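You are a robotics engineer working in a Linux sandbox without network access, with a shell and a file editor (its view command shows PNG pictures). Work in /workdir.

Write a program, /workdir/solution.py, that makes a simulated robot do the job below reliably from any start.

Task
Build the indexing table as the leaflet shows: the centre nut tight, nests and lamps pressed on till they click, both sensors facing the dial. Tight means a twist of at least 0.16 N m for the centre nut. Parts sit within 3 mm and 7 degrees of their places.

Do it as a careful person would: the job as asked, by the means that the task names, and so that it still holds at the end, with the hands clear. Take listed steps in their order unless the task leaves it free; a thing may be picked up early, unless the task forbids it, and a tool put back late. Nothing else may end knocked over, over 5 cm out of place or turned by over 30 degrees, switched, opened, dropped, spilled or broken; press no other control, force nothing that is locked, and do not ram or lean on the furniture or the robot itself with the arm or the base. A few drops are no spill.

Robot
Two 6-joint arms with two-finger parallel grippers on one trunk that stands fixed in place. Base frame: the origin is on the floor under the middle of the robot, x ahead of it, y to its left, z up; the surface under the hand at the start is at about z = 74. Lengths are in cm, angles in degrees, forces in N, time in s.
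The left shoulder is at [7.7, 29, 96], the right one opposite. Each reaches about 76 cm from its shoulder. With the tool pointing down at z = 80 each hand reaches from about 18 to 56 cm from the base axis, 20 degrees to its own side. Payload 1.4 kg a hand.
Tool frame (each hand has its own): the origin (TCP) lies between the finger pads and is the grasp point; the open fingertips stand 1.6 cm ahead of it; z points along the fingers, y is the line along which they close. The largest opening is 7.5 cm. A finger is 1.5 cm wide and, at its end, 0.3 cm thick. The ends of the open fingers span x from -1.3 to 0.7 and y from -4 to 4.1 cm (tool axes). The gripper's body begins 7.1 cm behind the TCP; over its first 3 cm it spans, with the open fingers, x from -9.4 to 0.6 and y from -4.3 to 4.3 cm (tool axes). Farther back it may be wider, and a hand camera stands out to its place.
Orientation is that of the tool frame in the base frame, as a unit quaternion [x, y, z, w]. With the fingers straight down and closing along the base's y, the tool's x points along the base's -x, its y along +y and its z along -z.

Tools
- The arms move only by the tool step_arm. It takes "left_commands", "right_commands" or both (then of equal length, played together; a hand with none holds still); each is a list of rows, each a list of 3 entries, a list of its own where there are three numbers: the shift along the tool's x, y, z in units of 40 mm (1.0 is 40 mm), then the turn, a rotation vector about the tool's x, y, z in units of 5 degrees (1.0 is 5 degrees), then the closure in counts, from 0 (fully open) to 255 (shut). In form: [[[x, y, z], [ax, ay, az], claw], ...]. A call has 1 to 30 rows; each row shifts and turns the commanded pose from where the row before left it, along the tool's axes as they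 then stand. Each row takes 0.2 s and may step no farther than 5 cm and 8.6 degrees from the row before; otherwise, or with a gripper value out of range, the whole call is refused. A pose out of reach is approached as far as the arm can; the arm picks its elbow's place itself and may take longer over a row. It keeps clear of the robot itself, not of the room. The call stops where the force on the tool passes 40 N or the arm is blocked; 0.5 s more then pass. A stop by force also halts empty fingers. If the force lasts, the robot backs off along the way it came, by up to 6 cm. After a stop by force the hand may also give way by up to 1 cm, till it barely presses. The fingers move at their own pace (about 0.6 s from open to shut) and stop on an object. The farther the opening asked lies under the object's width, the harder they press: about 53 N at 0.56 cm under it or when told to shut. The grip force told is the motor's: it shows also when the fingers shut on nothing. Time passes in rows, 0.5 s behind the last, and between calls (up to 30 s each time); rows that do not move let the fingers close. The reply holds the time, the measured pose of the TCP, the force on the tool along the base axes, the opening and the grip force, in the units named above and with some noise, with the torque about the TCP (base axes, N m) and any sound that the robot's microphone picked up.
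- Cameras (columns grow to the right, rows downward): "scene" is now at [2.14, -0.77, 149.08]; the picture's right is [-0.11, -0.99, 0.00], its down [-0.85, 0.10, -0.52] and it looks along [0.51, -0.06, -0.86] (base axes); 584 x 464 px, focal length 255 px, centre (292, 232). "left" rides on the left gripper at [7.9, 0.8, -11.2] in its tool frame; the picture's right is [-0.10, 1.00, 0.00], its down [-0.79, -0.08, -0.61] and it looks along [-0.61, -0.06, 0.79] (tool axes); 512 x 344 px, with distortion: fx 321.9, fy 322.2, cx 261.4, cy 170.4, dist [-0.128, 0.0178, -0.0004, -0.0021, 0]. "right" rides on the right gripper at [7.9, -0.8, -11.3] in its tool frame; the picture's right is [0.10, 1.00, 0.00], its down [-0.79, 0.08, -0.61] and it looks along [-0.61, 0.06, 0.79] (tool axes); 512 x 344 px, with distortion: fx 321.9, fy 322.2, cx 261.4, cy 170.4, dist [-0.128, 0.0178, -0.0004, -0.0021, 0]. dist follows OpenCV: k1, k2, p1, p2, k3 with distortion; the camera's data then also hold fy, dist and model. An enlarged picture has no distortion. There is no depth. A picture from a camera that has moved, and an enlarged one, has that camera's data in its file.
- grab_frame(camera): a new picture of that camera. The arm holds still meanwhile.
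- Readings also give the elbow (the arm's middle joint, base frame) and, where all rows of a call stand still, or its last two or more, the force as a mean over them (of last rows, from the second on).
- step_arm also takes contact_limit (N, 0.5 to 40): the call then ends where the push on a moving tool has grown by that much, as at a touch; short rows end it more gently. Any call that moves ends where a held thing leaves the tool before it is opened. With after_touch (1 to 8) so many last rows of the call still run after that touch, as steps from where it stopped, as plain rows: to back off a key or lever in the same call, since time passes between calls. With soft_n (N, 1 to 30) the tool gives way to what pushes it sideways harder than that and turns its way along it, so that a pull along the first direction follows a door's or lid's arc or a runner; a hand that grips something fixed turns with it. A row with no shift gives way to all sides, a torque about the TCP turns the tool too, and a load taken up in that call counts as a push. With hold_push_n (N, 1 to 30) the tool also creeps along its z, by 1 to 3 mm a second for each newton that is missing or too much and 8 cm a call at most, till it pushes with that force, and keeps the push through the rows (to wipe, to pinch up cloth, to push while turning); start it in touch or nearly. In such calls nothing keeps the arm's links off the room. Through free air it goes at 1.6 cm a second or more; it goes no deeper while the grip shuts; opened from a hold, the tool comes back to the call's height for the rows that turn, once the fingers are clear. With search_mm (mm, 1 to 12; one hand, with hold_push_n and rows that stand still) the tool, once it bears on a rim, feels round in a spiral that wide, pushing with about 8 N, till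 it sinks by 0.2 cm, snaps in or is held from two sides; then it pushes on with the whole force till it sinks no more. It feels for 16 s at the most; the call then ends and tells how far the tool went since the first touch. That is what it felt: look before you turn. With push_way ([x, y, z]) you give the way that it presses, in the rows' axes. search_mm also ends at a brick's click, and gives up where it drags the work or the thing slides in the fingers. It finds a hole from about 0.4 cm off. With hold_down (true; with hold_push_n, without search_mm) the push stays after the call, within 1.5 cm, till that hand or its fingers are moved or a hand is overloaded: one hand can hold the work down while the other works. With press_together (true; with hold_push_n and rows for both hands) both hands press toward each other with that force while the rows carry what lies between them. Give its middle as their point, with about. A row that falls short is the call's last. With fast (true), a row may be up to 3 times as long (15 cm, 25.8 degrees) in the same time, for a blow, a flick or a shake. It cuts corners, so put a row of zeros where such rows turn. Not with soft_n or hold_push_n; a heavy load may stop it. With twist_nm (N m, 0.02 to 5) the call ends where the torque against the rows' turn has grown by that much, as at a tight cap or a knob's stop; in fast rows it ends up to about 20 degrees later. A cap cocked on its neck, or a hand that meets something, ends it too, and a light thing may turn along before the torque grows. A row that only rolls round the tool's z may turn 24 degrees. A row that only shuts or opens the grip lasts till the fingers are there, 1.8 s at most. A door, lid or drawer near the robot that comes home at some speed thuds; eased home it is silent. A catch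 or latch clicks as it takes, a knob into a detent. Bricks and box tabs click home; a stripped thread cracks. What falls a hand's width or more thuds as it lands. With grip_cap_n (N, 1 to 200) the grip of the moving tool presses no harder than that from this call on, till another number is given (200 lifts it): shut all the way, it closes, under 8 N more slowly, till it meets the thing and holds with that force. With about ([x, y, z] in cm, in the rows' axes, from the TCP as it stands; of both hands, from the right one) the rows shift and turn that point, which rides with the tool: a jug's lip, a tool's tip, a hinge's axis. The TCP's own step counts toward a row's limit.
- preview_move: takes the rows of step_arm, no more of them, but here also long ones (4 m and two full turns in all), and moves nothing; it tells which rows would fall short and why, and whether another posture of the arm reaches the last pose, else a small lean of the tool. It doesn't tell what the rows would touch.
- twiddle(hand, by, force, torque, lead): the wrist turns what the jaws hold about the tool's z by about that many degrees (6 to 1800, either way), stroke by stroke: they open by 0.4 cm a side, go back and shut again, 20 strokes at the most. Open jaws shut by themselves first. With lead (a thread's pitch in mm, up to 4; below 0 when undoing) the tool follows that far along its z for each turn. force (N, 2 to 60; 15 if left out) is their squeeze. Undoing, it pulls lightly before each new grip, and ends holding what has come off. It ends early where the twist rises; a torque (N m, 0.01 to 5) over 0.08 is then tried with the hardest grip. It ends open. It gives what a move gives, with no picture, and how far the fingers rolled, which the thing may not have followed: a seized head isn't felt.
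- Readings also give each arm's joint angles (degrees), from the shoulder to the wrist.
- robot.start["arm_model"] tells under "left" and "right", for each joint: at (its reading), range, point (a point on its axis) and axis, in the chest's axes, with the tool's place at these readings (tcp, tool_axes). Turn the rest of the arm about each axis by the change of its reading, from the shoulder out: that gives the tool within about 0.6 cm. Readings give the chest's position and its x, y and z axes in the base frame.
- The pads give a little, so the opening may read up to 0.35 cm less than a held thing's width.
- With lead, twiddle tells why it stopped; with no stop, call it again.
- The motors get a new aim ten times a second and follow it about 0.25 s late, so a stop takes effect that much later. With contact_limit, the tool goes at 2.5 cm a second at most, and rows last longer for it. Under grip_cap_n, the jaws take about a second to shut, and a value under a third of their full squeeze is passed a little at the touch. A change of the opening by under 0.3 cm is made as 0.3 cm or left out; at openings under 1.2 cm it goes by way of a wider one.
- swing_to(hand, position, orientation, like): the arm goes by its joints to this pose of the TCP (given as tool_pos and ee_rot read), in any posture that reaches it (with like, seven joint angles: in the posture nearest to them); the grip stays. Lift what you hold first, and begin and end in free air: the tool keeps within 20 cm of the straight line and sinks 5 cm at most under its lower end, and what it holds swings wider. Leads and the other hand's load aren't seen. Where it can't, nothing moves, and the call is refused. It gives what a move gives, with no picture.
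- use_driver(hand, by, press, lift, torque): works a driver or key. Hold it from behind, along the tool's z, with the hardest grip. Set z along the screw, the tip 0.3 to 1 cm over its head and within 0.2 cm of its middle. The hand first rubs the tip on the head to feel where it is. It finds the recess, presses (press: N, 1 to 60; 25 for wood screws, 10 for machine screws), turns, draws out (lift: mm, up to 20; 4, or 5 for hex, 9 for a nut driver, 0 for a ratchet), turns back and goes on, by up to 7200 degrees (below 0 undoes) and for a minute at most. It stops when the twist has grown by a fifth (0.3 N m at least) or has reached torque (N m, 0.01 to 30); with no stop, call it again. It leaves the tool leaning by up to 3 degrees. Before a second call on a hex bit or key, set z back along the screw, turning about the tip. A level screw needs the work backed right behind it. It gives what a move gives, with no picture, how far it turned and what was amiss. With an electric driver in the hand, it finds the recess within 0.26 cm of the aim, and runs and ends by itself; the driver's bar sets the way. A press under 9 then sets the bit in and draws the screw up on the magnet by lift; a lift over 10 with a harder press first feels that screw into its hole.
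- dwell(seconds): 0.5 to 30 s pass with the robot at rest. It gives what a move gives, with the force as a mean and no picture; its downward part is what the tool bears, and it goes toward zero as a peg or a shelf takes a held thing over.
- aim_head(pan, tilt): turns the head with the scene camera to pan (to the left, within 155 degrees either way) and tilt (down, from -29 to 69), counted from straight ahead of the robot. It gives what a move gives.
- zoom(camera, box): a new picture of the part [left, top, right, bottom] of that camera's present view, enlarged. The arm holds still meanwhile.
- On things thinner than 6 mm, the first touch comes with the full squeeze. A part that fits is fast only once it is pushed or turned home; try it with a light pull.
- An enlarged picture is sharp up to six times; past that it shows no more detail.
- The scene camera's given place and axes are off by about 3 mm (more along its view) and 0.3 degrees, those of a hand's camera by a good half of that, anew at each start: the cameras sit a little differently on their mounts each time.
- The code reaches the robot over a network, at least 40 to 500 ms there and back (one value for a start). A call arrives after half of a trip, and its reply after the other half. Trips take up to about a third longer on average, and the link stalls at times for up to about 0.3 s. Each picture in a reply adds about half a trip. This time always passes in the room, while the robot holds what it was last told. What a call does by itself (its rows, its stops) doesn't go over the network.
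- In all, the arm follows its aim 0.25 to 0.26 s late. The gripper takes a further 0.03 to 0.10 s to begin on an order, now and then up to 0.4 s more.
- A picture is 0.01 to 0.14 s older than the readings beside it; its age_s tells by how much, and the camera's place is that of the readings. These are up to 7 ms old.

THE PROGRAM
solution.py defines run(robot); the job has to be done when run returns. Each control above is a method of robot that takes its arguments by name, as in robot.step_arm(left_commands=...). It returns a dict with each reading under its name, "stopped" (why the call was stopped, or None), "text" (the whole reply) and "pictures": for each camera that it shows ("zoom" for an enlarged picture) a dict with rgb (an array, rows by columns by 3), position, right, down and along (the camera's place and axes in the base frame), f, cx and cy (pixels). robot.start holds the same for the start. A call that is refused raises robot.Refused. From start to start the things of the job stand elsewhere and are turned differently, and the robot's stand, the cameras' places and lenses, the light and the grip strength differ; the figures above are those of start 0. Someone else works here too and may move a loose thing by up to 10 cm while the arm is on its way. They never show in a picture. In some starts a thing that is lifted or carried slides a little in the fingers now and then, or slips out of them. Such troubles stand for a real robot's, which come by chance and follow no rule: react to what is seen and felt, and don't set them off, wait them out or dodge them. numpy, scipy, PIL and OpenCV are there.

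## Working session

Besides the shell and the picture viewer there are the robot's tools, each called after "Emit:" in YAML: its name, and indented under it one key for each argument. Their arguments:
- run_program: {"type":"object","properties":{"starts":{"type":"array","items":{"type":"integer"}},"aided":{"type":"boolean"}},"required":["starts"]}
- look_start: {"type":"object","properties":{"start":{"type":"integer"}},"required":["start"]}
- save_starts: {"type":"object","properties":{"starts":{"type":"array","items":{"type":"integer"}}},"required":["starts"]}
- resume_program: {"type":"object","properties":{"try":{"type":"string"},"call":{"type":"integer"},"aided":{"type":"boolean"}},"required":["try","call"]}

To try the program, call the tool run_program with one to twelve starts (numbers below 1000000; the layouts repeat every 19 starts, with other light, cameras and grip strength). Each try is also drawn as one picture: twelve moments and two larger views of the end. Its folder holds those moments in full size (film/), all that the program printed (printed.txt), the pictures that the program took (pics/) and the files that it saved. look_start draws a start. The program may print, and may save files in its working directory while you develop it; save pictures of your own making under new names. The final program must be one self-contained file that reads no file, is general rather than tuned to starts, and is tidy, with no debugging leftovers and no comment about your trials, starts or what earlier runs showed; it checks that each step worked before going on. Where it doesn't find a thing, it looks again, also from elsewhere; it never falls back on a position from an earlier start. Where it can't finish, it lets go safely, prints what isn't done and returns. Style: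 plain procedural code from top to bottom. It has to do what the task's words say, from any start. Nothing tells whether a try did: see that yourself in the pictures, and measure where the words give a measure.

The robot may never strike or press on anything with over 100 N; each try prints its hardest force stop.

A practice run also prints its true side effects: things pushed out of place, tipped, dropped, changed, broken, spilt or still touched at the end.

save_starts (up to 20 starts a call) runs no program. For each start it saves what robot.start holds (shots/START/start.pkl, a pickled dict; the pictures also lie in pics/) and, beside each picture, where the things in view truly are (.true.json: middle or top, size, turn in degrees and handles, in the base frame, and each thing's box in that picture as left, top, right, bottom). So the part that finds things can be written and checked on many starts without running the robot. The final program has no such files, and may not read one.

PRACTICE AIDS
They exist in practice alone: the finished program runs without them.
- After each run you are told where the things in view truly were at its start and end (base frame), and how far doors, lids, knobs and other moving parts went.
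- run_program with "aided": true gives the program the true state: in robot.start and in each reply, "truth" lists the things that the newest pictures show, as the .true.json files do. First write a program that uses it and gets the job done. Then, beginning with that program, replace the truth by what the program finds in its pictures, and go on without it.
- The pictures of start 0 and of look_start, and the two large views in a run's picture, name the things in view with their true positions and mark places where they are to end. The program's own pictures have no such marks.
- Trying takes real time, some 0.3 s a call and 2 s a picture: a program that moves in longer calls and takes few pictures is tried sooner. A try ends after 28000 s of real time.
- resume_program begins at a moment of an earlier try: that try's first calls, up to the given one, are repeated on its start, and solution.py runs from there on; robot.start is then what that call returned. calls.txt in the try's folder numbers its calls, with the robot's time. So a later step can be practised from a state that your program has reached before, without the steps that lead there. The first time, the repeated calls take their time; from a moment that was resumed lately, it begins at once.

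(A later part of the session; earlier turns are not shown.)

```bash
cd /workdir && cat src/5_*.py
```

```text
# ---------------------------------------------------------------- the arms

SIDES = {"left": 1, "right": -1}
UPPER_ARM = 26.4
FOREARM = np.array([-6, 0, 24.5])
WRIST = 7.4
HAND = np.array([4.4, 0, 16.63])
FULL_STRETCH = 51.1    # from the shoulder to the wrist; beyond it the arm is too straight to be steered
JOINT_RANGE = np.array([[-145, -88, 2, -88, -88, -118], [145, 118, 175, 88, 88, 118]])
STIFFNESS = np.radians([80, 80, 80, 10, 10, 10])            # N m for each degree that a joint is off its aim
FRICTION = np.array([0.18, 0.7, 0.4, 0.33, 0.27, 0.25])    # how far a moving joint trails its aim
BACKLASH = np.array([0.14, 0, 0, 0, 0.05, 0.05])
SHAKE = np.r_[np.linspace(2.0, 0.45, 12) * (-1) ** np.arange(1, 13), 0]    # in units of friction
OPENING = 7.5
PAD = np.array([0.07, 0, 1.1])     # the middle of the fingertips' pads in the tool frame

# An arm's errors: six joint offsets, a shift of the shoulder, three sags, six of the camera's mount.
USUAL_ERRORS = np.r_[np.zeros(9), 0.2, 0.25, 0.05, np.zeros(6)]
ERROR_SPREAD = np.r_[0.6, 0.6, 0.6, 3, 3, 4, 1, 1, 0.5, [0.12] * 3, [0.12] * 3, [0.17] * 3]


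def shoulder(hand):
    return np.array([6, 30 * SIDES[hand], 96.0])


def forward(hand, joints):
    """The tool's pose at these joint angles; a list of them gives a stack of poses."""
    swing, lift, elbow, pitch, yaw, roll = np.asarray(joints, float).T
    wrist = rot("y", lift + elbow + pitch)
    R = wrist @ rot("x", yaw) @ rot("z", roll)
    place = [2, 0, 0] + rot("y", lift)[..., 2] * UPPER_ARM + rot("y", lift + elbow) @ FOREARM
    return frame(shoulder(hand), rot("z", swing)) @ frame(place + wrist[..., 2] * WRIST + R @ HAND, R)


def inverse(hand, T):
    """The joint angles for a pose or a stack of poses, and how far the arm has to stretch."""
    x, y, z = (T[..., :3, 3] - T[..., :3, :3] @ HAND - shoulder(hand)).T
    swing = np.degrees(np.arctan2(y, x))
    R = rot("z", -swing) @ T[..., :3, :3]
    pitch = np.arctan2(R[..., 0, 2], R[..., 2, 2]) % (2 * np.pi)
    out, up = np.hypot(x, y) - 2 - WRIST * np.sin(pitch), z - WRIST * np.cos(pitch)
    stretch, fore = np.hypot(out, up), norm(FOREARM)
    span = np.clip(stretch, 5, FULL_STRETCH)
    bend = np.arccos((span ** 2 - UPPER_ARM ** 2 - fore ** 2) / (2 * UPPER_ARM * fore))
    lift = np.arctan2(out, up) - np.arctan2(fore * np.sin(bend), UPPER_ARM + fore * np.cos(bend))
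    elbow = bend + np.arctan2(-FOREARM[0], FOREARM[2])
    rest = [lift, elbow, pitch - lift - elbow, -np.arcsin(R[..., 1, 2]), np.arctan2(R[..., 1, 0], R[..., 1, 1])]
    return np.stack([swing, *np.degrees(rest)], -1), stretch


def tool_turn(yaw, tilt):
    """Fingers down and closing level, leaning by tilt toward the bearing yaw."""
    return rot("z", yaw) @ rot("y", -np.asarray(tilt, float)) @ np.diag([-1.0, 1, -1])


def joint_errors(errors, joints):
    """What the true joint angles have beyond the motors': offsets, and sag under the arm's weight."""
    angles = np.radians(np.cumsum(joints[..., 1:4], -1) + [0, -13.8, 0])
    levers = np.cumsum((np.sin(angles) * [2.6, 2.5, 1.5])[..., ::-1], -1)[..., ::-1] - [4, 2.5, 0.4]
    extra = np.zeros(joints.shape)
    extra[..., 1:4] = levers * errors[9:12]
    return errors[:6] + extra


def true_pose(arm, joints, errors):
    return frame(errors[6:9]) @ forward(arm.hand, joints + joint_errors(errors, joints))


def tool_pose(arm):
    return true_pose(arm, arm.motors + arm.slack, arm.errors)


def camera_pose(arm):
    return tool_pose(arm) @ nudged(arm.mount, arm.errors[12:])


def read_pose(hand, reply):
    return frame(reply[hand + "_tool_pos"], Rotation.from_quat(reply[hand + "_ee_rot"]).as_matrix())


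def read_joints(hand, reply):
    """The motors' angles, refined by the finer reading of the tool's pose."""
    told = np.delete(reply[hand + "_joint angles"], 2) - [0, 0, 0, 0, 90, 0]
    joints = told * np.where([1, 0, 0, 0, 1, 1], -SIDES[hand], 1)
    pose, *others = forward(hand, joints + np.vstack([np.zeros(6), 0.1 * np.eye(6)]))
    weights = np.repeat([3, 1], 3)
    slopes = np.array([weights * step_to(pose, other) / 0.1 for other in others])
    miss = weights * step_to(pose, read_pose(hand, reply))
    return joints + np.linalg.solve(slopes @ slopes.T + np.eye(6), slopes @ miss)


def new_arm(hand, start):
    motors, gap = read_joints(hand, start), start[hand + "_finger_gap"]
    return SimpleNamespace(hand=hand, motors=motors, aim=motors, slack=np.zeros(6), droop=np.zeros(6),
                           mount=inv(read_pose(hand, start)) @ as_view(start["pictures"][hand])["pose"],
                           errors=USUAL_ERRORS, sightings=[], gap=gap, asked_gap=gap, gain=1.0, load=None, hold=None)


def take_readings(job, reply):
    for arm in job.arms.values():
        motors = read_joints(arm.hand, reply)
        arm.slack = np.clip(arm.slack - (motors - arm.motors), -BACKLASH, BACKLASH)
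        arm.motors, arm.gap = motors, reply[arm.hand + "_finger_gap"]
    return reply


def bearing(arm, joints, push=0.0):
    """How far aims must lie off these joint angles to carry the load and press it down by so many newtons."""
    weight, point = (0, PAD) if arm.load is None else (KINDS[arm.load.kind].weight, arm.hold[:3, 3])
    here, *others = [forward(arm.hand, joints + turn)[..., 2, :] @ np.r_[point, 1]
                     for turn in np.vstack([np.zeros(6), 0.01 * np.eye(6)])]
    levers = (np.stack(others, -1) - here[..., None]) / 100 / np.radians(0.01)
    return arm.droop + (weight - push) * levers / STIFFNESS


def stay(job, arm):
    """Tells an arm to be where it is, so that its aim is known."""
    aim = arm.motors + bearing(arm, arm.motors)
    pose, arm.aim = forward(arm.hand, aim), arm.motors
    with suppress(job.robot.Refused):
        take_readings(job, job.robot.swing_to(hand=arm.hand, position=pose[:3, 3].tolist(),
                                              orientation=Rotation.from_matrix(pose[:3, :3]).as_quat().tolist()))
        arm.aim = aim


def play(job, arm, aims, **options):
    """Plays rows through these joint angles, until they end or are stopped."""
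    closure, rows = int(round(255 * (1 - arm.asked_gap / OPENING))), []
    for aim in aims:
        step = step_to(*forward(arm.hand, [arm.aim, aim]))
        count = int(max(norm(step[:3]) / 4.6, norm(step[3:]) / 8)) + 1
        poses = forward(arm.hand, np.linspace(arm.aim, aim, count + 1))
        rows += [[(step[:3] / 4).tolist(), (step[3:] / 5).tolist(), closure] for step in map(step_to, poses, poses[1:])]
        arm.aim = aim
    for first in range(0, len(rows), 30):
        reply = take_readings(job, job.robot.step_arm(**{arm.hand + "_commands": rows[first:first + 30]}, **options))
        if not reply["stopped"] and "out of reach" in reply["text"]:
            reply = dict(reply, stopped="out of reach")
        if reply["stopped"]:
            slipped = "left the tool" in reply["stopped"]
            if slipped:
                arm.load = None
            stay(job, arm)
            require(not slipped, "it slipped out of the fingers")
            break
    return reply


def paced(arm, aims, pace):
    """Aims along the same way, at most pace apart, with a soft start and end."""
    aims = np.vstack([arm.aim, aims])
    poses = forward(arm.hand, aims)
    steps = np.array(list(map(step_to, poses, poses[1:])))
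    effort = np.r_[0, np.cumsum(np.maximum(norm(steps[:, :3]) / pace, norm(steps[:, 3:]) / 7.5) + 1e-6)]
    count = int(np.ceil(effort[-1])) + 1
    speed = np.minimum(np.minimum(np.arange(count), np.arange(count)[::-1]) + 1, 2.0)
    marks = np.cumsum(speed) / speed.sum() * effort[-1]
    return np.array([np.interp(marks, effort, angles) for angles in aims.T]).T


def wanted_angles(arm, poses):
    """Where the motors would have to stand for these poses of the true tool, and the arm's stretch."""
    joints, stretch = inverse(arm.hand, frame(-arm.errors[6:9]) @ np.array(poses))
    return joints - joint_errors(arm.errors, joints), stretch


def motor_angles(arm, poses):
    return np.clip(wanted_angles(arm, poses)[0], *(JOINT_RANGE + [[1], [-1]]))


def leading(arm, poses, push=0.0, share=1.0):
    """Aims that lead the true tool through poses, ahead of each joint by a share of its friction."""
    goals = motor_angles(arm, poses)
    reached, way, aims = arm.motors + arm.slack, np.zeros(6), []
    for goal in goals:
        moving = np.abs(goal - reached) > 0.05
        reached, way = np.where(moving, goal, reached), np.where(moving, np.sign(goal - reached), way)
        aims.append(reached + way * (share * FRICTION + BACKLASH))
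    return aims + bearing(arm, goals, push)


def follow(job, arm, poses, pace=4.0):
    require(not play(job, arm, paced(arm, leading(arm, poses), pace))["stopped"], "the arm met something")


def line(start, end):
    """Poses on the straight way to end, about a centimetre apart."""
    step = step_to(start, end)
    count = int(max(norm(step[:3]), norm(step[3:]) / 4)) + 1
    return [nudged(start, step * share) for share in np.arange(1, count + 1) / count]


def move(job, arm, goal, pace=2.0):
    follow(job, arm, line(tool_pose(arm), goal), pace)


def settle(job, arm, goal, learning=0.0):
    """Moves to a near pose, where a fading shake frees the joints of their friction and play.

    In free air, a share of what the joints then rest off their goal is learnt as their droop.
    """
    joints = motor_angles(arm, goal)
    shake = SHAKE[:, None] * (FRICTION + BACKLASH) * [1, 1, 1, -1, 1, 1]
    play(job, arm, np.r_[paced(arm, leading(arm, line(tool_pose(arm), goal)), 1.5), joints + bearing(arm, joints) + shake])
    arm.slack = np.zeros(6)
    arm.droop = arm.droop + learning * np.clip(joints - arm.motors, -0.7, 0.7)


def creep(job, arm, goal):
    """Moves to a near pose without passing it, making up bit by bit for what the joints trail."""
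    joints = motor_angles(arm, goal)
    play(job, arm, paced(arm, leading(arm, line(tool_pose(arm), goal), share=0.5), 1.0))
    for count in range(6):
        miss = joints - arm.motors - arm.slack
        if norm(tool_pose(arm)[:3, 3] - true_pose(arm, joints, arm.errors)[:3, 3]) < 0.12:
            break
        way, lag = np.sign(miss), arm.aim - bearing(arm, joints) - arm.motors
        lead = way * np.clip(way * lag, 0.5 * FRICTION, 2.2 * FRICTION)
        play(job, arm, [np.where(np.abs(miss) > 0.04, arm.aim - lag + lead + miss, arm.aim)] * 2)


def lower(job, arm, goal, push):
    """A short, slow move that ends pressing down by so many newtons."""
    joints = motor_angles(arm, goal)
    lead = np.clip((joints - arm.motors) / 0.15, -1, 1) * (FRICTION + BACKLASH)
    going = np.linspace(arm.motors, joints, 6)[1:] + lead + bearing(arm, joints)
    play(job, arm, np.r_[going, np.linspace(going[-1], joints + bearing(arm, joints, push), 4)[1:]])


def press(job, arm, joints, push):
    """Presses down by so many newtons from these joint angles; tells whether something clicked."""
    return bool(play(job, arm, paced(arm, [joints + bearing(arm, joints, push)], 0.6)).get("heard"))


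def set_gap(job, arm, gap, **options):
    arm.asked_gap = min(gap, OPENING)
    play(job, arm, [arm.aim], **options)


# ---------------------------------------------------------------- the gripper and its camera

def hull(corners):
    corners = np.array(corners, float)
    planes = np.unique(ConvexHull(corners).equations.round(6), axis=0)
    return dict(corners=corners, planes=planes, pose=np.eye(4), colour=None)


def box(xs, ys, zs):
    return hull([(x, y, z) for x in xs for y in ys for z in zs])


def finger(side):
    """A finger whose inner face lies at y = 0."""
    sections = [(1.7, -0.55, 0.3), (-1, -3.1, 0.9), (-3.7, -5.8, 1.9), (-5.3, -7.4, 2.5)]
    return hull([(x, side * y, z) for z, back, thick in sections for x in (back, 0.7) for y in (0, thick)])


def filling(solids, spacing):
    """Points spread through convex solids."""
    points = []
    for solid in solids:
        corners = apply(solid["pose"], solid["corners"].reshape(-1, 3))
        shares = np.linspace(0, 1, int(norm(np.ptp(corners, axis=0)) / spacing) + 2)[:, None, None, None]
        points.append((corners[:, None] * (1 - shares) + corners[None] * shares).reshape(-1, 3))
    points = np.vstack(points)
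    return points[np.unique(np.round(points / spacing), axis=0, return_index=True)[1]]


FINGERS = {side: finger(side) for side in (1, -1)}
BODY = [box((-9.4, 0.7), (-5.5, 5.5), (-7.1, -5.3)), box((-9.4, 0.7), (-4.5, 4.5), (-21, -7.1)),
        box((0.7, 7.5), (-1.5, 1.5), (-13.5, -11)), hull([(x, y, z) for y in (-2.1, 2.1) for x, z in
                                                        ((7.05, -12.2), (9, -10.65), (10.55, -12.6), (8.6, -14.15))])]
FINGER_POINTS = filling([FINGERS[1]], 0.6)
BODY_POINTS = filling(BODY, 1.6)
SIGHT_LINE = np.vstack([np.linspace((7.9, 0, -11.2), (1.2, y, -0.5), 14) for y in (-1, 0, 1)])


def fingers_at(gap):
    return [dict(FINGERS[side], pose=flat(y=side * gap / 2)) for side in (1, -1)]


def finger_points(gap):
    points = FINGER_POINTS + [0, gap / 2, 0]
    return np.r_[points, points * [1, -1, 1]]


def in_the_way(arm):
    """The solids of a hand that hide things from its camera: the fingers and what they hold."""
    solids = fingers_at(arm.gap)
    if arm.load is not None:
        solids += placed(KINDS[arm.load.kind].model, arm.hold)
    return placed(solids, tool_pose(arm))


def hand_view(job, arm, middle=None, radius=None):
    """A picture of the hand's camera: all of it, or enlarged round a ball."""
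    wide = job.wide[arm.hand]
    size = np.array(wide["rgb"].shape[1::-1], float)
    centre, half = size / 2, size / 2
    if middle is not None:
        view = dict(wide, pose=camera_pose(arm))
        half = half * np.clip(radius * wide["f"] / norm(middle - view["pose"][:3, 3]) / half[1], 0.25, 1)
        centre = np.clip(project(view, middle), half, size - half)
    picture = job.robot.zoom(camera=arm.hand, box=np.r_[centre - half, centre + half].tolist())["pictures"]["zoom"]
    return dict(as_view(picture, arm.gain), pose=camera_pose(arm))


def note_sighting(job, arm, found):
    """Keeps a fit of the base plate for the arm's calibration."""
    scatter = np.linalg.inv(found["info"] + 1e-3 * np.eye(6)) + np.diag(np.repeat([0.04, 0.08], 3) ** 2)
    arm.sightings.append((arm.motors + arm.slack, inv(camera_pose(arm)) @ found["pose"],
                          np.linalg.inv(np.linalg.cholesky(scatter))))


def calibrate(job, arm):
    """Fits the arm's errors to all its sightings of the base plate."""
    joints, seen, weights = map(np.array, zip(*arm.sightings))

    def residuals(errors):
        miss = inv(job.base) @ true_pose(arm, joints, errors) @ nudged(arm.mount, errors[12:]) @ seen
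        steps = np.c_[miss[:, :3, 3], np.degrees(Rotation.from_matrix(miss[:, :3, :3]).as_rotvec())]
        return np.r_[(weights @ steps[..., None]).ravel(), (errors - USUAL_ERRORS) / ERROR_SPREAD]

    arm.errors = least_squares(residuals, arm.errors, loss="soft_l1", f_scale=2, x_scale=ERROR_SPREAD).x
```

```bash
cd /workdir && cat src/6_*.py src/7_*.py
```

```text
# ---------------------------------------------------------------- keeping clear and choosing grips

CELL = 0.25
GRID_CORNER = np.array([-20, -110.0])
GRID_SHAPE = (880, 520)
TRUNK = [prism(rectangle(36, 110), 0, 85, None)]

# Grips: the tool's tilt, how high the part is taken (0 to 1), and how far short of its middle.
GRIP_TILTS, GRIP_HEIGHTS, GRIP_SHORTS = np.transpose(
    [(tilt, height, 0) for tilt in np.r_[-30:0:10, 0:56:5] for height in (0, 0.5, 1)]
    + [(tilt, height, short) for tilt in np.r_[42:67:1.5] for height, short in ((1, 0), (1.3, 0.3), (1.3, 0.6))])
BEARING_STEP = 5
BEARINGS = np.arange(0, 360, BEARING_STEP)
JAW_PLAY = 1.6      # how much wider than a part the jaws stand while they go round it
HOVER = 3.0
TALLEST = 7.2       # of the loose parts: an empty hand travels above them, wherever they stand


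def solids_of(parts):
    return [solid for part in parts if part.pose is not None for solid in placed(KINDS[part.kind].model, part.pose)]


def scenery(job, *without):
    """The solids of the base plate and of all parts that lie somewhere."""
    return placed(BASE, job.base) + solids_of(part for part in job.parts if all(part is not other for other in without))


def height_map(job, solids):
    """The height over each cell of the bench of the leaflet, the robot's trunk and these solids."""
    stairs = [prism(rectangle(2, 43), 0, min(3.4 * (i + 1), 27), None, flat(2 * i + 0.7)) for i in range(9)]
    shapes = [(apply(solid["pose"], solid["corners"]), solid["planes"] is not None)
              for solid in solids + placed(stairs, job.leaflet) + TRUNK]
    ground = np.full(GRID_SHAPE, BENCH_Z, np.float32)
    for corners, convex in sorted(shapes, key=lambda shape: shape[0][..., 2].max()):
        paint(ground, (corners[..., :2] - GRID_CORNER) / CELL, float(corners[..., 2].max()), convex)
    return ground


def widened(ground, margin):
    size = 2 * int(round(margin / CELL)) + 1
    return cv2.dilate(ground, cv2.getStructuringElement(cv2.MORPH_ELLIPSE, (size, size)))


def grounds_of(job, solids):
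    """Height maps of some solids with a tight, a roomy and a wide margin."""
    ground = height_map(job, solids)
    return [widened(ground, margin) for margin in (0.25, 0.9, 2.0)]


def headroom(ground, poses, points):
    """For each pose, the least height of the points over the ground."""
    world = (poses[:, :3, :3] @ points.T + poses[:, :3, 3:]).astype(np.float32)
    columns = np.clip((world[:, 0] - GRID_CORNER[0]) / CELL + 0.5, 0, GRID_SHAPE[1] - 1).astype(int)
    rows = np.clip((world[:, 1] - GRID_CORNER[1]) / CELL + 0.5, 0, GRID_SHAPE[0] - 1).astype(int)
    return (world[:, 2] - ground[rows, columns]).min(1)


def travel(job, arm, goal):
    """Takes the tool to a pose: straight up, across just over all that is in the way, straight down."""
    start = tool_pose(arm)
    ends = motor_angles(arm, [start, goal])
    poses = true_pose(arm, np.linspace(*ends, int(np.abs(ends[1] - ends[0]).max() / 1.5) + 2), arm.errors)
    points = np.r_[finger_points(arm.gap), finger_points(max(arm.gap, arm.asked_gap)), BODY_POINTS]
    ground = widened(height_map(job, scenery(job)), 2.5)
    if arm.load is None:
        ground = np.maximum(ground, BENCH_Z + TALLEST)
    else:
        points = np.r_[points, apply(arm.hold, KINDS[arm.load.kind].corners)]
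    lift = np.maximum(0, 2.2 - headroom(ground, poses, points))
    heights = maximum_filter1d(poses[:, 2, 3] + lift, 5, mode="nearest")
    poses[:, 2, 3] = np.minimum(np.maximum.accumulate(heights), np.maximum.accumulate(heights[::-1])[::-1])
    follow(job, arm, line(start, poses[0]) + list(poses) + line(poses[-1], goal), 4.0 if arm.load is None else 3.0)


def grips_of(kind):
    """Tool poses in a part's frame: a row for each tilt and height, a column for each bearing."""
    R = tool_turn(BEARINGS[None], GRIP_TILTS[:, None])
    pad = R @ PAD + GRIP_SHORTS[:, None, None] * rot("z", BEARINGS)[..., 0]
    lowest = (R @ FINGERS[1]["corners"].T)[..., 2, :].min(-1)
    tips = KINDS[kind].tips[0] + GRIP_HEIGHTS[:, None] * min(np.ptp(KINDS[kind].tips), 1.2)
    return frame(np.stack([-pad[..., 0], -pad[..., 1], tips - lowest], -1), R)


def strain(arm, poses):
    """A cost that grows toward the limits of the arm, and is infinite at them."""
    joints, stretch = wanted_angles(arm, poses)
    room = np.minimum(joints - JOINT_RANGE[0], JOINT_RANGE[1] - joints)
    room = np.c_[room - 4, (FULL_STRETCH - stretch) * 5]
    return np.where(room.min(1) > 0, 1.5 * (np.maximum(0, 1 - room / 15) ** 2).sum(1), np.inf)


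def pose_costs(arm, kind, poses, grounds, rise):
    """How awkward each tool pose is for gripping a part or letting it go, coming from so far above."""
    tilt = -np.degrees(np.arcsin(poses[:, 2, 0]))
    cost = np.maximum(strain(arm, poses), strain(arm, raised(poses, rise))) + (tilt / np.where(tilt < 0, 25, 45)) ** 2
    usable = np.flatnonzero(np.isfinite(cost))
    tight, roomy, wide = grounds
    fingers = np.r_[finger_points(KINDS[kind].width), finger_points(KINDS[kind].width + JAW_PLAY)]
    for ground, points, needed, penalty in ((tight, fingers, 0.05, np.inf), (roomy, BODY_POINTS, 0.3, np.inf),
                                            (roomy, fingers, 0.05, 0.6), (wide, BODY_POINTS, 0.7, 0.6),
                                            (wide, BODY_POINTS, 2.0, 0.4), (tight, SIGHT_LINE, 0, 1.5)):
        cost[usable[headroom(ground, poses[usable], points) < needed]] += penalty
    return cost


def grip_costs(arm, kind, pose, grounds, rise=HOVER):
    poses = (pose @ grips_of(kind)).reshape(-1, 4, 4)
    costs = pose_costs(arm, kind, poses, grounds, rise).reshape(-1, len(BEARINGS))
    return costs + (0.6 * GRIP_HEIGHTS + 2 * GRIP_SHORTS)[:, None]


def askew(kind, most=0):
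    """For each bearing, a cost for how far the jaws stand off the part's flats."""
    flats = KINDS[kind].flats
    angle = np.abs(wrapped(BEARINGS, flats)) if flats else np.zeros(len(BEARINGS))
    return np.where(angle > most, np.inf, angle / 10)


def turns_of(kind):
    """The angles by which a part can be turned and look the same."""
    return np.arange(0, 360, KINDS[kind].turn or BEARING_STEP)


def onward_costs(kind, at_end):
    """For each grip, the least cost at the end of a carry, however the part is turned there."""
    return np.min([np.roll(at_end, turn // BEARING_STEP, 1) for turn in turns_of(kind)], 0)


def free_spots(job, part):
    """Clear places on the bench, near the robot, where a part can be put down and gripped anew."""
    radius = KINDS[part.kind].radius
    ground = height_map(job, scenery(job, part))
    room = cv2.distanceTransform((ground <= BENCH_Z).astype(np.uint8), cv2.DIST_L2, 5) * CELL - radius
    rows, columns = np.mgrid[0:GRID_SHAPE[0]:4, 0:GRID_SHAPE[1]:4].reshape(2, -1)
    spots = np.c_[np.c_[columns, rows] * CELL + GRID_CORNER, np.full(len(rows), BENCH_Z)]
    edge = (np.array([32.5, 65]) - np.abs(apply(inv(job.bench), spots)[:, :2])).min(1)
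    usable = (edge > radius + 2.5) & (room[rows, columns] > 1.5)
    spots, cramped = spots[usable], 4 * np.maximum(0, 5 - room[rows, columns][usable])
    left, right = (np.abs(norm(spots[:, :2] - shoulder(hand)[:2]) - 40) for hand in SIDES)
    chosen = []
    for away in (np.maximum(left, right), left, right, left, right):
        chosen.append(spots[(away + cramped).argmin()])
        cramped = cramped + 100 * (norm(spots - chosen[-1]) < 8)
    return chosen


def seat_costs(job, step, grounds):
    """For each hand, the cost of each grip for putting a step's part on its seat."""
    costs = {}
    for hand, arm in job.arms.items():
        cost = grip_costs(arm, step.kind, seat_of(job, step), grounds, step.rise + HOVER) + askew(step.kind)
        if step.fasten == "screw":
            cost = maximum_filter1d(cost, 100 // BEARING_STEP + 1, axis=1, mode="wrap")
        costs[hand] = onward_costs(step.kind, cost) + np.where(GRIP_SHORTS, np.inf, 0)[:, None]
    return costs


def plan_carry(job, part, step=None, solids=None):
    """Chooses a hand and a grip that take a part to a step's seat, or to a spot from where that works.

    Without a step it goes to a spot. The plan's cost is infinite where nothing works.
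    """
    kind, grips, plans = part.kind, grips_of(part.kind), []
    grounds = grounds_of(job, scenery(job, part) if solids is None else solids)
    lying = {hand: grip_costs(arm, kind, part.pose, grounds) for hand, arm in job.arms.items()}
    seated = seat_costs(job, step, grounds) if step else dict.fromkeys(SIDES, 0)

    def consider(hand, costs, spot):
        best = np.unravel_index(costs.argmin(), costs.shape)
        plans.append(SimpleNamespace(cost=costs[best], arm=job.arms[hand], part=part, grip=grips[best], spot=spot))

    for hand in SIDES:
        consider(hand, lying[hand] + askew(kind) + (seated[hand] if step else np.inf), None)
    for spot in free_spots(job, part) if min(plan.cost for plan in plans) > 2.5 else ():
        there = {hand: grip_costs(arm, kind, flat(*spot), grounds) for hand, arm in job.arms.items()}
        for yaw in yaws_of(kind):
            turned = {hand: np.roll(there[hand], -yaw // BEARING_STEP, 1) for hand in SIDES}
            onward = 1.5 + min((turned[hand] + askew(kind) + seated[hand]).min() for hand in SIDES)
            for hand in SIDES:
                consider(hand, lying[hand] + askew(kind, 30) + onward_costs(kind, turned[hand]) + onward, flat(*spot, yaw))
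    return min(plans, key=lambda plan: plan.cost)


def turn_costs(job, arm, place, turns, rise):
    """How awkward it is to set the held part at a place, for each of these turns."""
    poses = place @ frame(R=rot("z", turns)) @ inv(arm.hold)
    return pose_costs(arm, arm.load.kind, poses, grounds_of(job, scenery(job)), rise + HOVER)


# ---------------------------------------------------------------- the steps of the leaflet

THREAD_LENGTH = 0.7
THREAD_PITCH = 0.125


def leaflet_steps():
    """Each step: the kind of part, the step that it sits on (None: the base plate), its pose on
    that, how far it slides down, how it is fastened, and how high it rests until then."""
    def step(name, kind, on, seat, rise, fasten=None, rest=0.0):
        return SimpleNamespace(name=name, kind=kind, on=on, seat=seat, rise=rise, fasten=fasten, rest=rest,
                               part=None, yaw=0.0)

    steps = [step("tall bush", "tall bush", None, flat(), 7.7),
             step("short bush", "short bush", None, flat(0, -7), 3.3),
             step("crank", "crank", None, flat(0, -7, 1.2, -90), 2.1),
             step("star wheel", "star wheel", None, flat(z=1.8), 5.9),
             step("dial", "dial", "star wheel", flat(z=2.6), 3.3),
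             step("centre nut", "nut", None, flat(z=6.7), 1.0, "screw", THREAD_LENGTH)]
    stations = {"blue": 90, "green": 0, "yellow": -90, "red": 180}
    steps += [step("nest for " + shade, "nest", "dial", flat(yaw=yaw) @ flat(5.35, 0, 0.6), 0.6, "click")
              for shade, yaw in stations.items()]
    steps += [step(shade + " workpiece", shade + " workpiece", "nest for " + shade, flat(z=1.05), 0.85)
              for shade in stations]
    posts = {"far": flat(9.6, 0, 0, 180), "left": flat(0, 9.6, 0, -90)}
    steps += [step(side + " post", "post", None, seat, 1.5) for side, seat in posts.items()]
    steps += [step(side + " sensor", "sensor", side + " post", flat(z=6.2), 1.0) for side in posts]
    steps += [step("green lamp", "green lamp", None, flat(8.5, -12.5, 1.4), 0.7, "click", 0.55),
              step("red lamp", "red lamp", "green lamp", flat(z=3.25), 0.75, "click", 0.55)]
    return {entry.name: entry for entry in steps}


def seat_of(job, step):
    """The pose that a step's part is to have; what it sits on may be turned within its play."""
    below = job.steps.get(step.on)
    return (seat_of(job, below) @ flat(yaw=below.yaw) if below else job.base) @ step.seat


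def done_steps(job):
    return [step for step in job.steps.values() if step.part is not None]


def loose_parts(job, kind=None):
    return [part for part in job.parts if kind in (None, part.kind) and part.pose is not None
            and all(part is not step.part for step in job.steps.values())]


def restack(job):
    for step in done_steps(job):
        step.part.pose = seat_of(job, step) @ flat(yaw=step.yaw)


def rides_on(job, step, carrier):
    return step is carrier or (step.on is not None and rides_on(job, job.steps[step.on], carrier))
```

```bash
cd /workdir && cat src/8_*.py
```

```text
# ---------------------------------------------------------------- looking round

def survey(job):
    """Finds the base plate, the leaflet and the loose parts with the head camera."""
    wide, close = bench_pictures(job)
    found = find_base(close)
    require(found["share"] > 0.25, "the base plate is not in sight")
    if job.base is None:
        job.base = flat(*found["pose"][:2, 3], PLATE_Z, yaw_of(found["pose"]))
    wide["pose"] = close["pose"] = job.base @ inv(found["pose"]) @ close["pose"]
    job.leaflet = find_leaflet(wide, job.base)["pose"]
    job.bench = find_bench(wide, job.base)
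    wanted = [step.kind for step in job.steps.values() if step.part is None]
    log('  before', [(p.kind, p.pose[:2, 3]) for p in loose_parts(job)]); before = loose_parts(job)
    job.parts = [step.part for step in done_steps(job)]
    fixed = scenery(job) + placed(LEAFLET, job.leaflet)
    job.parts += [SimpleNamespace(kind=kind, pose=pose) for kind, pose in find_parts(close, wanted, job.bench, fixed)]
    log('SURVEY', len(job.parts), found["share"], 'new:', [(p.kind, p.pose[:2, 3]) for p in loose_parts(job) if before and not any(q.kind == p.kind and norm(q.pose[:2, 3] - p.pose[:2, 3]) < 1 for q in before)]); keep_survey(job, close)


def calibrate_on_base(job, arm):
    """Looks at the base plate from several sides and fits the arm's errors."""
    middle = apply(job.base, (1.5, -2, 0))
    x, y, _ = middle - shoulder(arm.hand)
    for turn, tilt, distance in ((0, 0, 32), (-55, 5, 29), (-20, 25, 27), (20, 0, 25), (55, 15, 27)):
        R = tool_turn(np.degrees(np.arctan2(y, x)) + turn, tilt + np.arange(0, 30, 5))
        poses = frame(middle - R @ (distance * np.array([-0.42, 0, 0.9]) + arm.mount[:3, 3]), R)
        poses[:, 2, 3] = np.maximum(poses[:, 2, 3], PLATE_Z + 13)
        travel(job, arm, poses[(strain(arm, poses) + 0.1 * np.arange(len(poses))).argmin()])
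        view = hand_view(job, arm)
        if not arm.sightings:
            on_plate = silhouette(view, BASE[:1], job.base) > 0
            arm.gain = arm.gain * 146 / np.median(view["rgb"][on_plate], 0)
            view = hand_view(job, arm)
        blockers = in_the_way(arm) + solids_of(job.parts)
        guesses = [job.base @ flat(yaw=yaw) for yaw in range(-8, 9, 2)]
        pose, _ = search(view, BASE, guesses, 4, blockers, pixels_per_cm=4)
        found = fit(view, BASE, pose, (2, 2, 2, 5, 5, 5), blockers, (14, 10, 7, 5, 3, 2))
        if found["share"] > 0.45:
            note_sighting(job, arm, found)
            calibrate(job, arm)
    log('CAL', arm.hand, len(arm.sightings), arm.errors)
    require(len(arm.sightings) >= 3, "the hand's camera doesn't see the base plate")


def close_view(job, arm, kind, pose, spare):
    middle, size = extent(KINDS[kind].model)
    return hand_view(job, arm, apply(pose, middle), size + spare)


def look_at(job, arm, part, pose, radius):
    """Where the hand's camera sees a resting part, within radius of a pose."""
    kind = KINDS[part.kind]
    view = close_view(job, arm, part.kind, pose, radius)
    blockers = in_the_way(arm) + scenery(job, part)
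    if len(visible_edges(view, kind.model, pose, blockers)[0]) < 25:
        return pose
    for slide, yaws, pixels_per_cm in ((radius, range(-42, 43, 6), 8), (0.25, range(-12, 13, 3), 14)):
        guesses = [pose @ flat(yaw=yaw) for yaw in (yaws if kind.turn else [0])]
        pose, score = search(view, kind.model, guesses, slide, blockers, pixels_per_cm, level=False)
        found = fit(view, kind.model, pose, (0.6, 0.6, 0.5, 0.3, 0.3, 5 if kind.turn else 0.01), blockers, (12, 8, 5, 3))
        pose = found["pose"]
    log('  look', part.kind, score, found["share"], pose[:3, 3] - part.pose[:3, 3], yaw_of(inv(part.pose) @ pose))
    require(score + found["share"] > 1.05, "it isn't where it was")
    return pose


# ---------------------------------------------------------------- taking parts

def held_pose(arm):
    return tool_pose(arm) @ arm.hold


def holding_at(arm, place, height=0.0):
    """The tool's pose that has the held part so high over a place."""
    return raised(place, height) @ inv(arm.hold)


def squeezed(kind, hold):
    """The pose in the tool that the flat jaws give to a part: between them, and square to them."""
    heading = yaw_of(inv(hold) @ flat(yaw=90)) - 90
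    if KINDS[kind].flats:
        heading = heading - wrapped(heading, 90)
    lean = np.degrees(np.arctan2(hold[0, 2], hold[2, 2]))
    return frame(hold[:3, 3] * [1, 0, 1], rot("y", lean) @ rot("z", -heading))


def pick_up(job, arm, part, grip):
    """Looks at a part from above, goes round it with the jaws, measures it there and grips it."""
    kind = KINDS[part.kind]
    arm.asked_gap = kind.width + JAW_PLAY
    travel(job, arm, raised(part.pose @ grip, max(HOVER, kind.height - kind.tips[0] + 1.8)))
    stay(job, arm)
    pose = look_at(job, arm, part, part.pose, 1.8)
    miss = step_to(part.pose, pose)
    require(norm(miss[:3]) < 2.2 and abs(miss[5]) < 12, "it has been moved")
    move(job, arm, raised(pose @ grip, 1.5))
    pose = look_at(job, arm, part, pose, 0.6)
    creep(job, arm, raised(pose @ grip, 1.0))
    for _ in range(3):
        creep(job, arm, pose @ grip)
        pose = look_at(job, arm, part, pose, 0.6)
        miss = apply(tool_pose(arm), PAD) - apply(pose @ grip, PAD)
        log('  grip miss', miss, 'droop', arm.droop)
        if norm(miss[:2]) < 0.3 and abs(miss[2]) < 0.2:
            break
    require(norm(miss) < 0.7, "the jaws don't get round it")
    set_gap(job, arm, 0, grip_cap_n=200)
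    require(abs(arm.gap - kind.width) < 0.6, "the jaws missed it")
    arm.load, arm.hold, part.pose = part, squeezed(part.kind, inv(tool_pose(arm)) @ pose), None


def check_hold(job, arm):
    """Sees that the part is still in the fingers, and measures it anew where it has slid."""
    kind, guess = KINDS[arm.load.kind], held_pose(arm)
    if arm.gap < kind.width - 0.8:
        arm.load = None
    require(arm.load is not None, "it slipped out of the fingers")
    view = close_view(job, arm, arm.load.kind, guess, 0.8)
    blockers = placed(fingers_at(arm.gap), tool_pose(arm))
    across = tool_pose(arm)[:3, 1]
    pivot = frame(apply(guess, extent(kind.model)[0]), np.c_[np.cross(across, guess[:3, 2]), across, guess[:3, 2]])
    spin = 3 if kind.turn and not kind.flats else 0.1
    found = fit_about(view, kind.model, guess, pivot, (0.05, 0.05, 0.05, 0.2, 0.5, spin), blockers)
    start = guess
    if found["share"] < 0.7:
        guesses = [raised(pivot, -drop) @ frame(R=rot("y", lean) @ rot("z", yaw)) @ inv(pivot) @ guess
                   for drop in (0, 0.4, 0.8, 1.2) for lean in (0, -8, 8, -16, 16)
                   for yaw in ((0, -6, 6, -12, 12) if spin > 1 else (0,))]
        start, _ = search(view, kind.model, guesses, 0.4, blockers, 12, level=False)
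        start = tool_pose(arm) @ squeezed(arm.load.kind, inv(tool_pose(arm)) @ start)
    loose = fit_about(view, kind.model, start, pivot, (0.5, 0.1, 0.5, 0.3, 5, spin), blockers, (14, 10, 6, 4, 3))
    log('  hold', found["step"], found["share"], 'loose', step_to(guess, loose["pose"]), loose["share"], 'SLID' if loose["share"] > found["share"] + 0.12 else '')
    if loose["share"] > found["share"] + 0.12:
        found = loose
    arm.hold = inv(tool_pose(arm)) @ found["pose"]


def let_go(job, arm):
    """Opens the jaws round a part that stands, and lifts them clear of it."""
    part, pose = arm.load, held_pose(arm)
    arm.load, part.pose = None, pose
    play(job, arm, paced(arm, [arm.motors + arm.droop], 1.0))
    set_gap(job, arm, KINDS[part.kind].width + JAW_PLAY)
    move(job, arm, raised(tool_pose(arm), HOVER))


# ---------------------------------------------------------------- putting parts on

# Where to aim at each try: off by so much in x and y, and turned by so much.
TRIES = [(0, 0, 0), (0, 0, 0), (0, 0, 0), (0.14, 0, 1.5), (-0.07, 0.12, -1.5), (-0.07, -0.12, 0),
         (-0.22, 0, 3), (0.11, -0.19, -3), (0.11, 0.19, 0), (0, 0, 0), (0.3, 0, -5), (0, 0.3, 5), (-0.3, 0, 0), (0, -0.3, 0)]


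def see_seat(job, arm, step):
    """A step's seat as this arm sees it now: by the base plate first, then by what it sits on."""
    view, shift = hand_view(job, arm), np.eye(4)
    built = placed(BASE, job.base) + solids_of(other.part for other in done_steps(job))
    found = fit_about(view, built, np.eye(4), job.base, (0.2, 0.2, 0.2, 0.3, 0.3, 0.3), in_the_way(arm))
    found["pose"] = found["pose"] @ job.base
    if found["share"] > 0.4:
        before = camera_pose(arm)
        note_sighting(job, arm, found)
        calibrate(job, arm)
        view["pose"] = camera_pose(arm)
        shift = view["pose"] @ inv(before) @ found["pose"] @ inv(job.base)
    carrier = job.steps.get(step.on)
    while carrier and carrier.on and not KINDS[carrier.kind].turn:
        carrier = job.steps[carrier.on]
    if carrier is None or not KINDS[carrier.kind].turn:
        return shift @ seat_of(job, step)
    riders = [other.part for other in done_steps(job) if rides_on(job, other, carrier)]
    found = fit_about(view, solids_of(riders), shift, shift @ carrier.part.pose, (0.06, 0.06, 0.04, 0.15, 0.15, 2),
                      in_the_way(arm) + placed(scenery(job, *riders), shift))
    log('  carrier', carrier.name, found["step"], found["share"], found["count"], 'yaw', carrier.yaw + found["step"][5])
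    if found["share"] < 0.4:
        return shift @ seat_of(job, step)
    seat = found["pose"] @ seat_of(job, step)
    carrier.yaw = np.clip(carrier.yaw + found["step"][5], -6, 6)
    restack(job)
    return seat


def height_over(arm, place):
    return held_pose(arm)[2, 3] - place[2, 3]


def sink(job, arm, place, top, bottom):
    """Lowers the held part past the height top, bit by bit while it goes; tells how high it stops."""
    goal = top - 0.6
    while True:
        lower(job, arm, holding_at(arm, place, goal), 3.5)
        height = height_over(arm, place)
        log('  sink', goal, step_to(place, held_pose(arm)))
        if goal <= bottom or height > goal + 0.3:
            return height
        goal = max(height - 1.0, bottom)


def holds_fast(job, arm):
    """Tries with a light pull whether the held part is fastened."""
    pose = held_pose(arm)
    lower(job, arm, holding_at(arm, pose, 0.4), -5)
    lifted = height_over(arm, pose)
    lower(job, arm, holding_at(arm, pose), 1)
    log('  pull', lifted)
    return lifted < 0.75


def click_home(job, arm):
    """Presses harder and harder until the part clicks, and eases off again."""
    joints = arm.motors
    clicked = any(press(job, arm, joints, push) for push in (18, 23, 28, 33, 38))
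    log('  click', clicked, arm.hand, job.robot.last[arm.hand + '_wrist_force'])
    press(job, arm, joints, 0)
    return clicked or holds_fast(job, arm)


def stroke(job, arm, place, turns, drop, push, **options):
    """Turns the nut about its axis from the first turn to the second; tells how far it got."""
    poses = [holding_at(arm, place @ flat(yaw=turns[0] + share * (turns[1] - turns[0])), -share * drop)
             for share in np.linspace(0, 1, 40)[1:]]
    reply = play(job, arm, paced(arm, leading(arm, poses, push), 4.0), **options)
    return -wrapped(yaw_of(inv(place @ flat(yaw=turns[0])) @ held_pose(arm)) + 90) + 90, reply


def screw_down(job, arm, step, place, turns):
    """Runs the nut down its thread, stroke by stroke under a light grip, and tightens it."""
    width, left, firm = KINDS[step.kind].width, THREAD_LENGTH, False
    drop = THREAD_PITCH * (turns[0] - turns[1]) / 360
    for count in range(70):
        start = raised(place, left) @ flat(yaw=turns[0])
        if count:
            set_gap(job, arm, width + JAW_PLAY)
            here = turns[0] + wrapped(yaw_of(inv(start) @ held_pose(arm)) + 90) - 90
            stroke(job, arm, raised(place, left), (here, turns[0]), 0, 0)
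            settle(job, arm, holding_at(arm, start))
            set_gap(job, arm, 0, grip_cap_n=200 if firm else 25)
        turned = 0
        for turned in range(3, 46, 3) if firm else ():
            reply = play(job, arm, leading(arm, [holding_at(arm, start @ flat(yaw=-turned))] * 3))
            log('  tighten', turned, reply[arm.hand + "_torque"])
            if reply[arm.hand + "_torque"][2] > 0.45:
                press(job, arm, arm.motors, 0)
                return
        if firm:
            firm = False
        else:
            turned, reply = stroke(job, arm, raised(place, left), turns, drop, 0 if count else 3, twist_nm=0.28, grip_cap_n=25)
            firm = bool(reply["stopped"]) or left < 0.03
            log('  stroke', turned, left, step_to(raised(place, left), held_pose(arm))[:3], reply[arm.hand + "_torque"], firm)
        left = max(0, left - THREAD_PITCH * turned / 360)
        if not count:
            require(holds_fast(job, arm), "the nut hasn't caught the thread")
    require(False, "the nut doesn't get tight")


def longest_stroke(job, arm, seat):
    """The two turns of the held nut between which the hand moves most freely."""
    turns = np.arange(0, 360, 10)
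    costs = turn_costs(job, arm, seat, turns, 0)
    options = [(maximum_filter1d(costs, 2 * half + 1, mode="wrap") - 0.25 * half, half) for half in range(3, 8)]
    costs, half = min(options, key=lambda option: option[0].min())
    require(np.isfinite(costs.min()), "the hand can't turn the nut")
    return turns[costs.argmin()] + 10 * half, turns[costs.argmin()] - 10 * half


def best_turn(job, arm, place, rise):
    """The turn at which the held part is best set at a place."""
    turns = turns_of(arm.load.kind)
    costs = turn_costs(job, arm, place, turns, rise)
    log('  turn cost', costs.min())
    require(np.isfinite(costs.min()), "the hand can't set it there with this grip")
    return turns[costs.argmin()]


def centre_dial(job, arm):
    """Turns the dial, by the part that the hand has just set on it, to the middle of its play."""
    dial = job.steps["dial"]
    turned = yaw_of(inv(job.base) @ dial.part.pose)
    log('  dial turned', turned)
    if abs(turned) > 1:
        settle(job, arm, job.base @ flat(yaw=-turned) @ inv(job.base) @ tool_pose(arm))
        dial.yaw -= turned / 2


def put_on(job, arm, step):
    """Carries the held part to its seat, feels it on, fastens it and sees that it sits."""
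    seat = seat_of(job, step)
    turns = longest_stroke(job, arm, seat) if step.fasten == "screw" else [best_turn(job, arm, seat, step.rise)]
    turn, height = flat(yaw=turns[0]), step.rise
    travel(job, arm, holding_at(arm, seat @ turn, step.rise + 1.6))
    for count, (x, y, yaw) in enumerate(TRIES):
        if count % 3 == 0:
            settle(job, arm, holding_at(arm, seat @ turn, min(step.rise, height + 1) + 1.0), learning=0 if count else 0.3)
            check_hold(job, arm)
            seat = see_seat(job, arm, step)
        place = seat @ flat(x, y, 0, yaw) @ turn
        settle(job, arm, holding_at(arm, place, min(step.rise, height + 0.3) + 0.6))
        log('  hover', count, step_to(seat @ turn, held_pose(arm)))
        height = sink(job, arm, place, min(step.rise, height + 0.3), step.rest - 0.2)
        entered = height < step.rest + (0.1 if step.fasten == "screw" else 0.2) + 0.015 * count
        if entered and (step.fasten != "click" or click_home(job, arm)):
            break
    else:
        require(False, "it doesn't go on")
    log('  HOME', step.name, count, step_to(seat @ turn, held_pose(arm)))
    if step.fasten == "screw":
        screw_down(job, arm, step, seat, turns)
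    if step.on and rides_on(job, job.steps[step.on], job.steps["dial"]):
        centre_dial(job, arm)
    part = arm.load
    let_go(job, arm)
    step.part = part
    restack(job)
    seat = see_seat(job, arm, step)
    kind, shift = KINDS[step.kind], seat @ inv(seat_of(job, step))
    found = fit(close_view(job, arm, step.kind, seat, 0.5), kind.model, seat, (0.1, 0.1, 0.3, 1, 1, 3 if kind.turn else 0.01),
                in_the_way(arm) + placed(scenery(job, part), shift))
    miss = step_to(seat, found["pose"])
    log('  SEATED', step.name, miss, found["share"], found["count"])
    step.yaw = miss[5]
    restack(job)


def put_down(job, arm, spot):
    """Sets the held part on the bench."""
    part = arm.load
    place = spot @ flat(yaw=best_turn(job, arm, spot, 0))
    travel(job, arm, holding_at(arm, place, 1.5))
    check_hold(job, arm)
    require(sink(job, arm, place, 0.6, -1.0) < 1.2, "something is in the way on the bench")
    let_go(job, arm)
    part.pose = flat(*part.pose[:2, 3], BENCH_Z, yaw_of(part.pose))


# ---------------------------------------------------------------- the job

def carry(job, plan, step=None):
    log('CARRY', plan.part.kind, '->', step.name if plan.spot is None else plan.spot[:2, 3], plan.arm.hand, 'tilt', -np.degrees(np.arcsin(plan.grip[2, 0])), 'cost', plan.cost, 'from', plan.part.pose[:2, 3])
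    for arm in job.arms.values():
        if arm is not plan.arm:
            park(job, arm)
    pick_up(job, plan.arm, plan.part, plan.grip)
    if plan.spot is None:
        put_on(job, plan.arm, step)
    else:
        put_down(job, plan.arm, plan.spot)


def make_way(job, part, step):
    """A plan that clears away a neighbour which keeps the hands from a part."""
    others = [other for other in loose_parts(job) if other is not part and norm(other.pose[:2, 3] - part.pose[:2, 3]) < 25]
    others.sort(key=lambda other: norm(other.pose[:2, 3] - part.pose[:2, 3]))
    for group in [[other] for other in others] + [others[:count] for count in range(2, len(others) + 1)]:
        if np.isfinite(plan_carry(job, part, step, scenery(job, part, *group)).cost):
            plan = min((plan_carry(job, other) for other in group), key=lambda plan: plan.cost)
            if np.isfinite(plan.cost):
                return plan
    return None


def shut_in(job, part):
    """How much more awkward a part will be to take once the steps before its own are done."""
    steps = list(job.steps.values())
    last = max(index for index, step in enumerate(steps) if step.kind == part.kind)
    built = [SimpleNamespace(kind=step.kind, pose=seat_of(job, step)) for step in steps[:last]]
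    costs = []
    for parts in (built, [step.part for step in done_steps(job)]):
        grounds = grounds_of(job, placed(BASE, job.base) + solids_of(parts))
        costs.append(min((grip_costs(arm, part.kind, part.pose, grounds) + askew(part.kind, 30)).min() for arm in job.arms.values()))
    return np.isfinite(costs[1]) and costs[0] > costs[1] + 1.6


def next_plan(job, step):
    """What to carry next: a part that the table would shut in, else the step's own or what blocks it."""
    for part in loose_parts(job) if not done_steps(job) else ():
        if shut_in(job, part):
            plan = plan_carry(job, part)
            plan = plan if np.isfinite(plan.cost) else make_way(job, part, None)
            if plan:
                return plan
    parts = loose_parts(job, step.kind)
    require(parts, "it is not in sight")
    plan = min((plan_carry(job, part, step) for part in parts), key=lambda plan: plan.cost)
    plan = plan if np.isfinite(plan.cost) else make_way(job, plan.part, step)
    require(plan, "no hand gets at it")
    return plan


def clear_hands(job):
    """After a setback: puts down what is held, and frees the fingers."""
    for arm in job.arms.values():
        spots = [] if arm.load is None else [flat(*spot) for spot in free_spots(job, arm.load)]
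        spots.sort(key=lambda spot: turn_costs(job, arm, spot, turns_of(arm.load.kind), 0).min())
        for spot in spots:
            if arm.load is not None:
                with suppress(RuntimeError, job.robot.Refused):
                    move(job, arm, raised(tool_pose(arm), 1.0))
                    put_down(job, arm, spot)
        arm.load = None
        set_gap(job, arm, arm.asked_gap or arm.gap + JAW_PLAY)


def do_step(job, step):
    """Does a step; after a setback it looks round and begins anew."""
    setbacks = 0
    for _ in range(16):
        try:
            if job.stale:
                clear_hands(job)
                survey(job)
                job.stale = False
            for arm in job.arms.values():
                if len(arm.sightings) < 3:
                    calibrate_on_base(job, arm)
                    park(job, arm)
            carry(job, next_plan(job, step), step)
        except (RuntimeError, job.robot.Refused) as trouble:
            print(f"{step.name}: {trouble}")
            log('TROUBLE', step.name, trouble); shot(job, 'trouble%d' % _N[1])
            job.stale, setbacks = True, setbacks + 1
        if step.part is not None or setbacks > 5:
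            break
    return step.part is not None


def new_job(robot):
    job = SimpleNamespace(robot=robot, base=None, steps=leaflet_steps(), parts=[], stale=True,
                          arms={hand: new_arm(hand, robot.start) for hand in SIDES},
                          wide={hand: as_view(robot.start["pictures"][hand]) for hand in SIDES})
    take_readings(job, robot.aim_head(pan=0, tilt=58))
    for arm in job.arms.values():
        stay(job, arm)
    return job


def run(robot):
    job = new_job(robot)
    for step in job.steps.values():
        if not do_step(job, step):
            break
    with suppress(RuntimeError, robot.Refused):
        clear_hands(job)
        for arm in job.arms.values():
            park(job, arm)
    undone = [step.name for step in job.steps.values() if step.part is None]
    print("Not done: " + ", ".join(undone) if undone else "The indexing table is built.")
```

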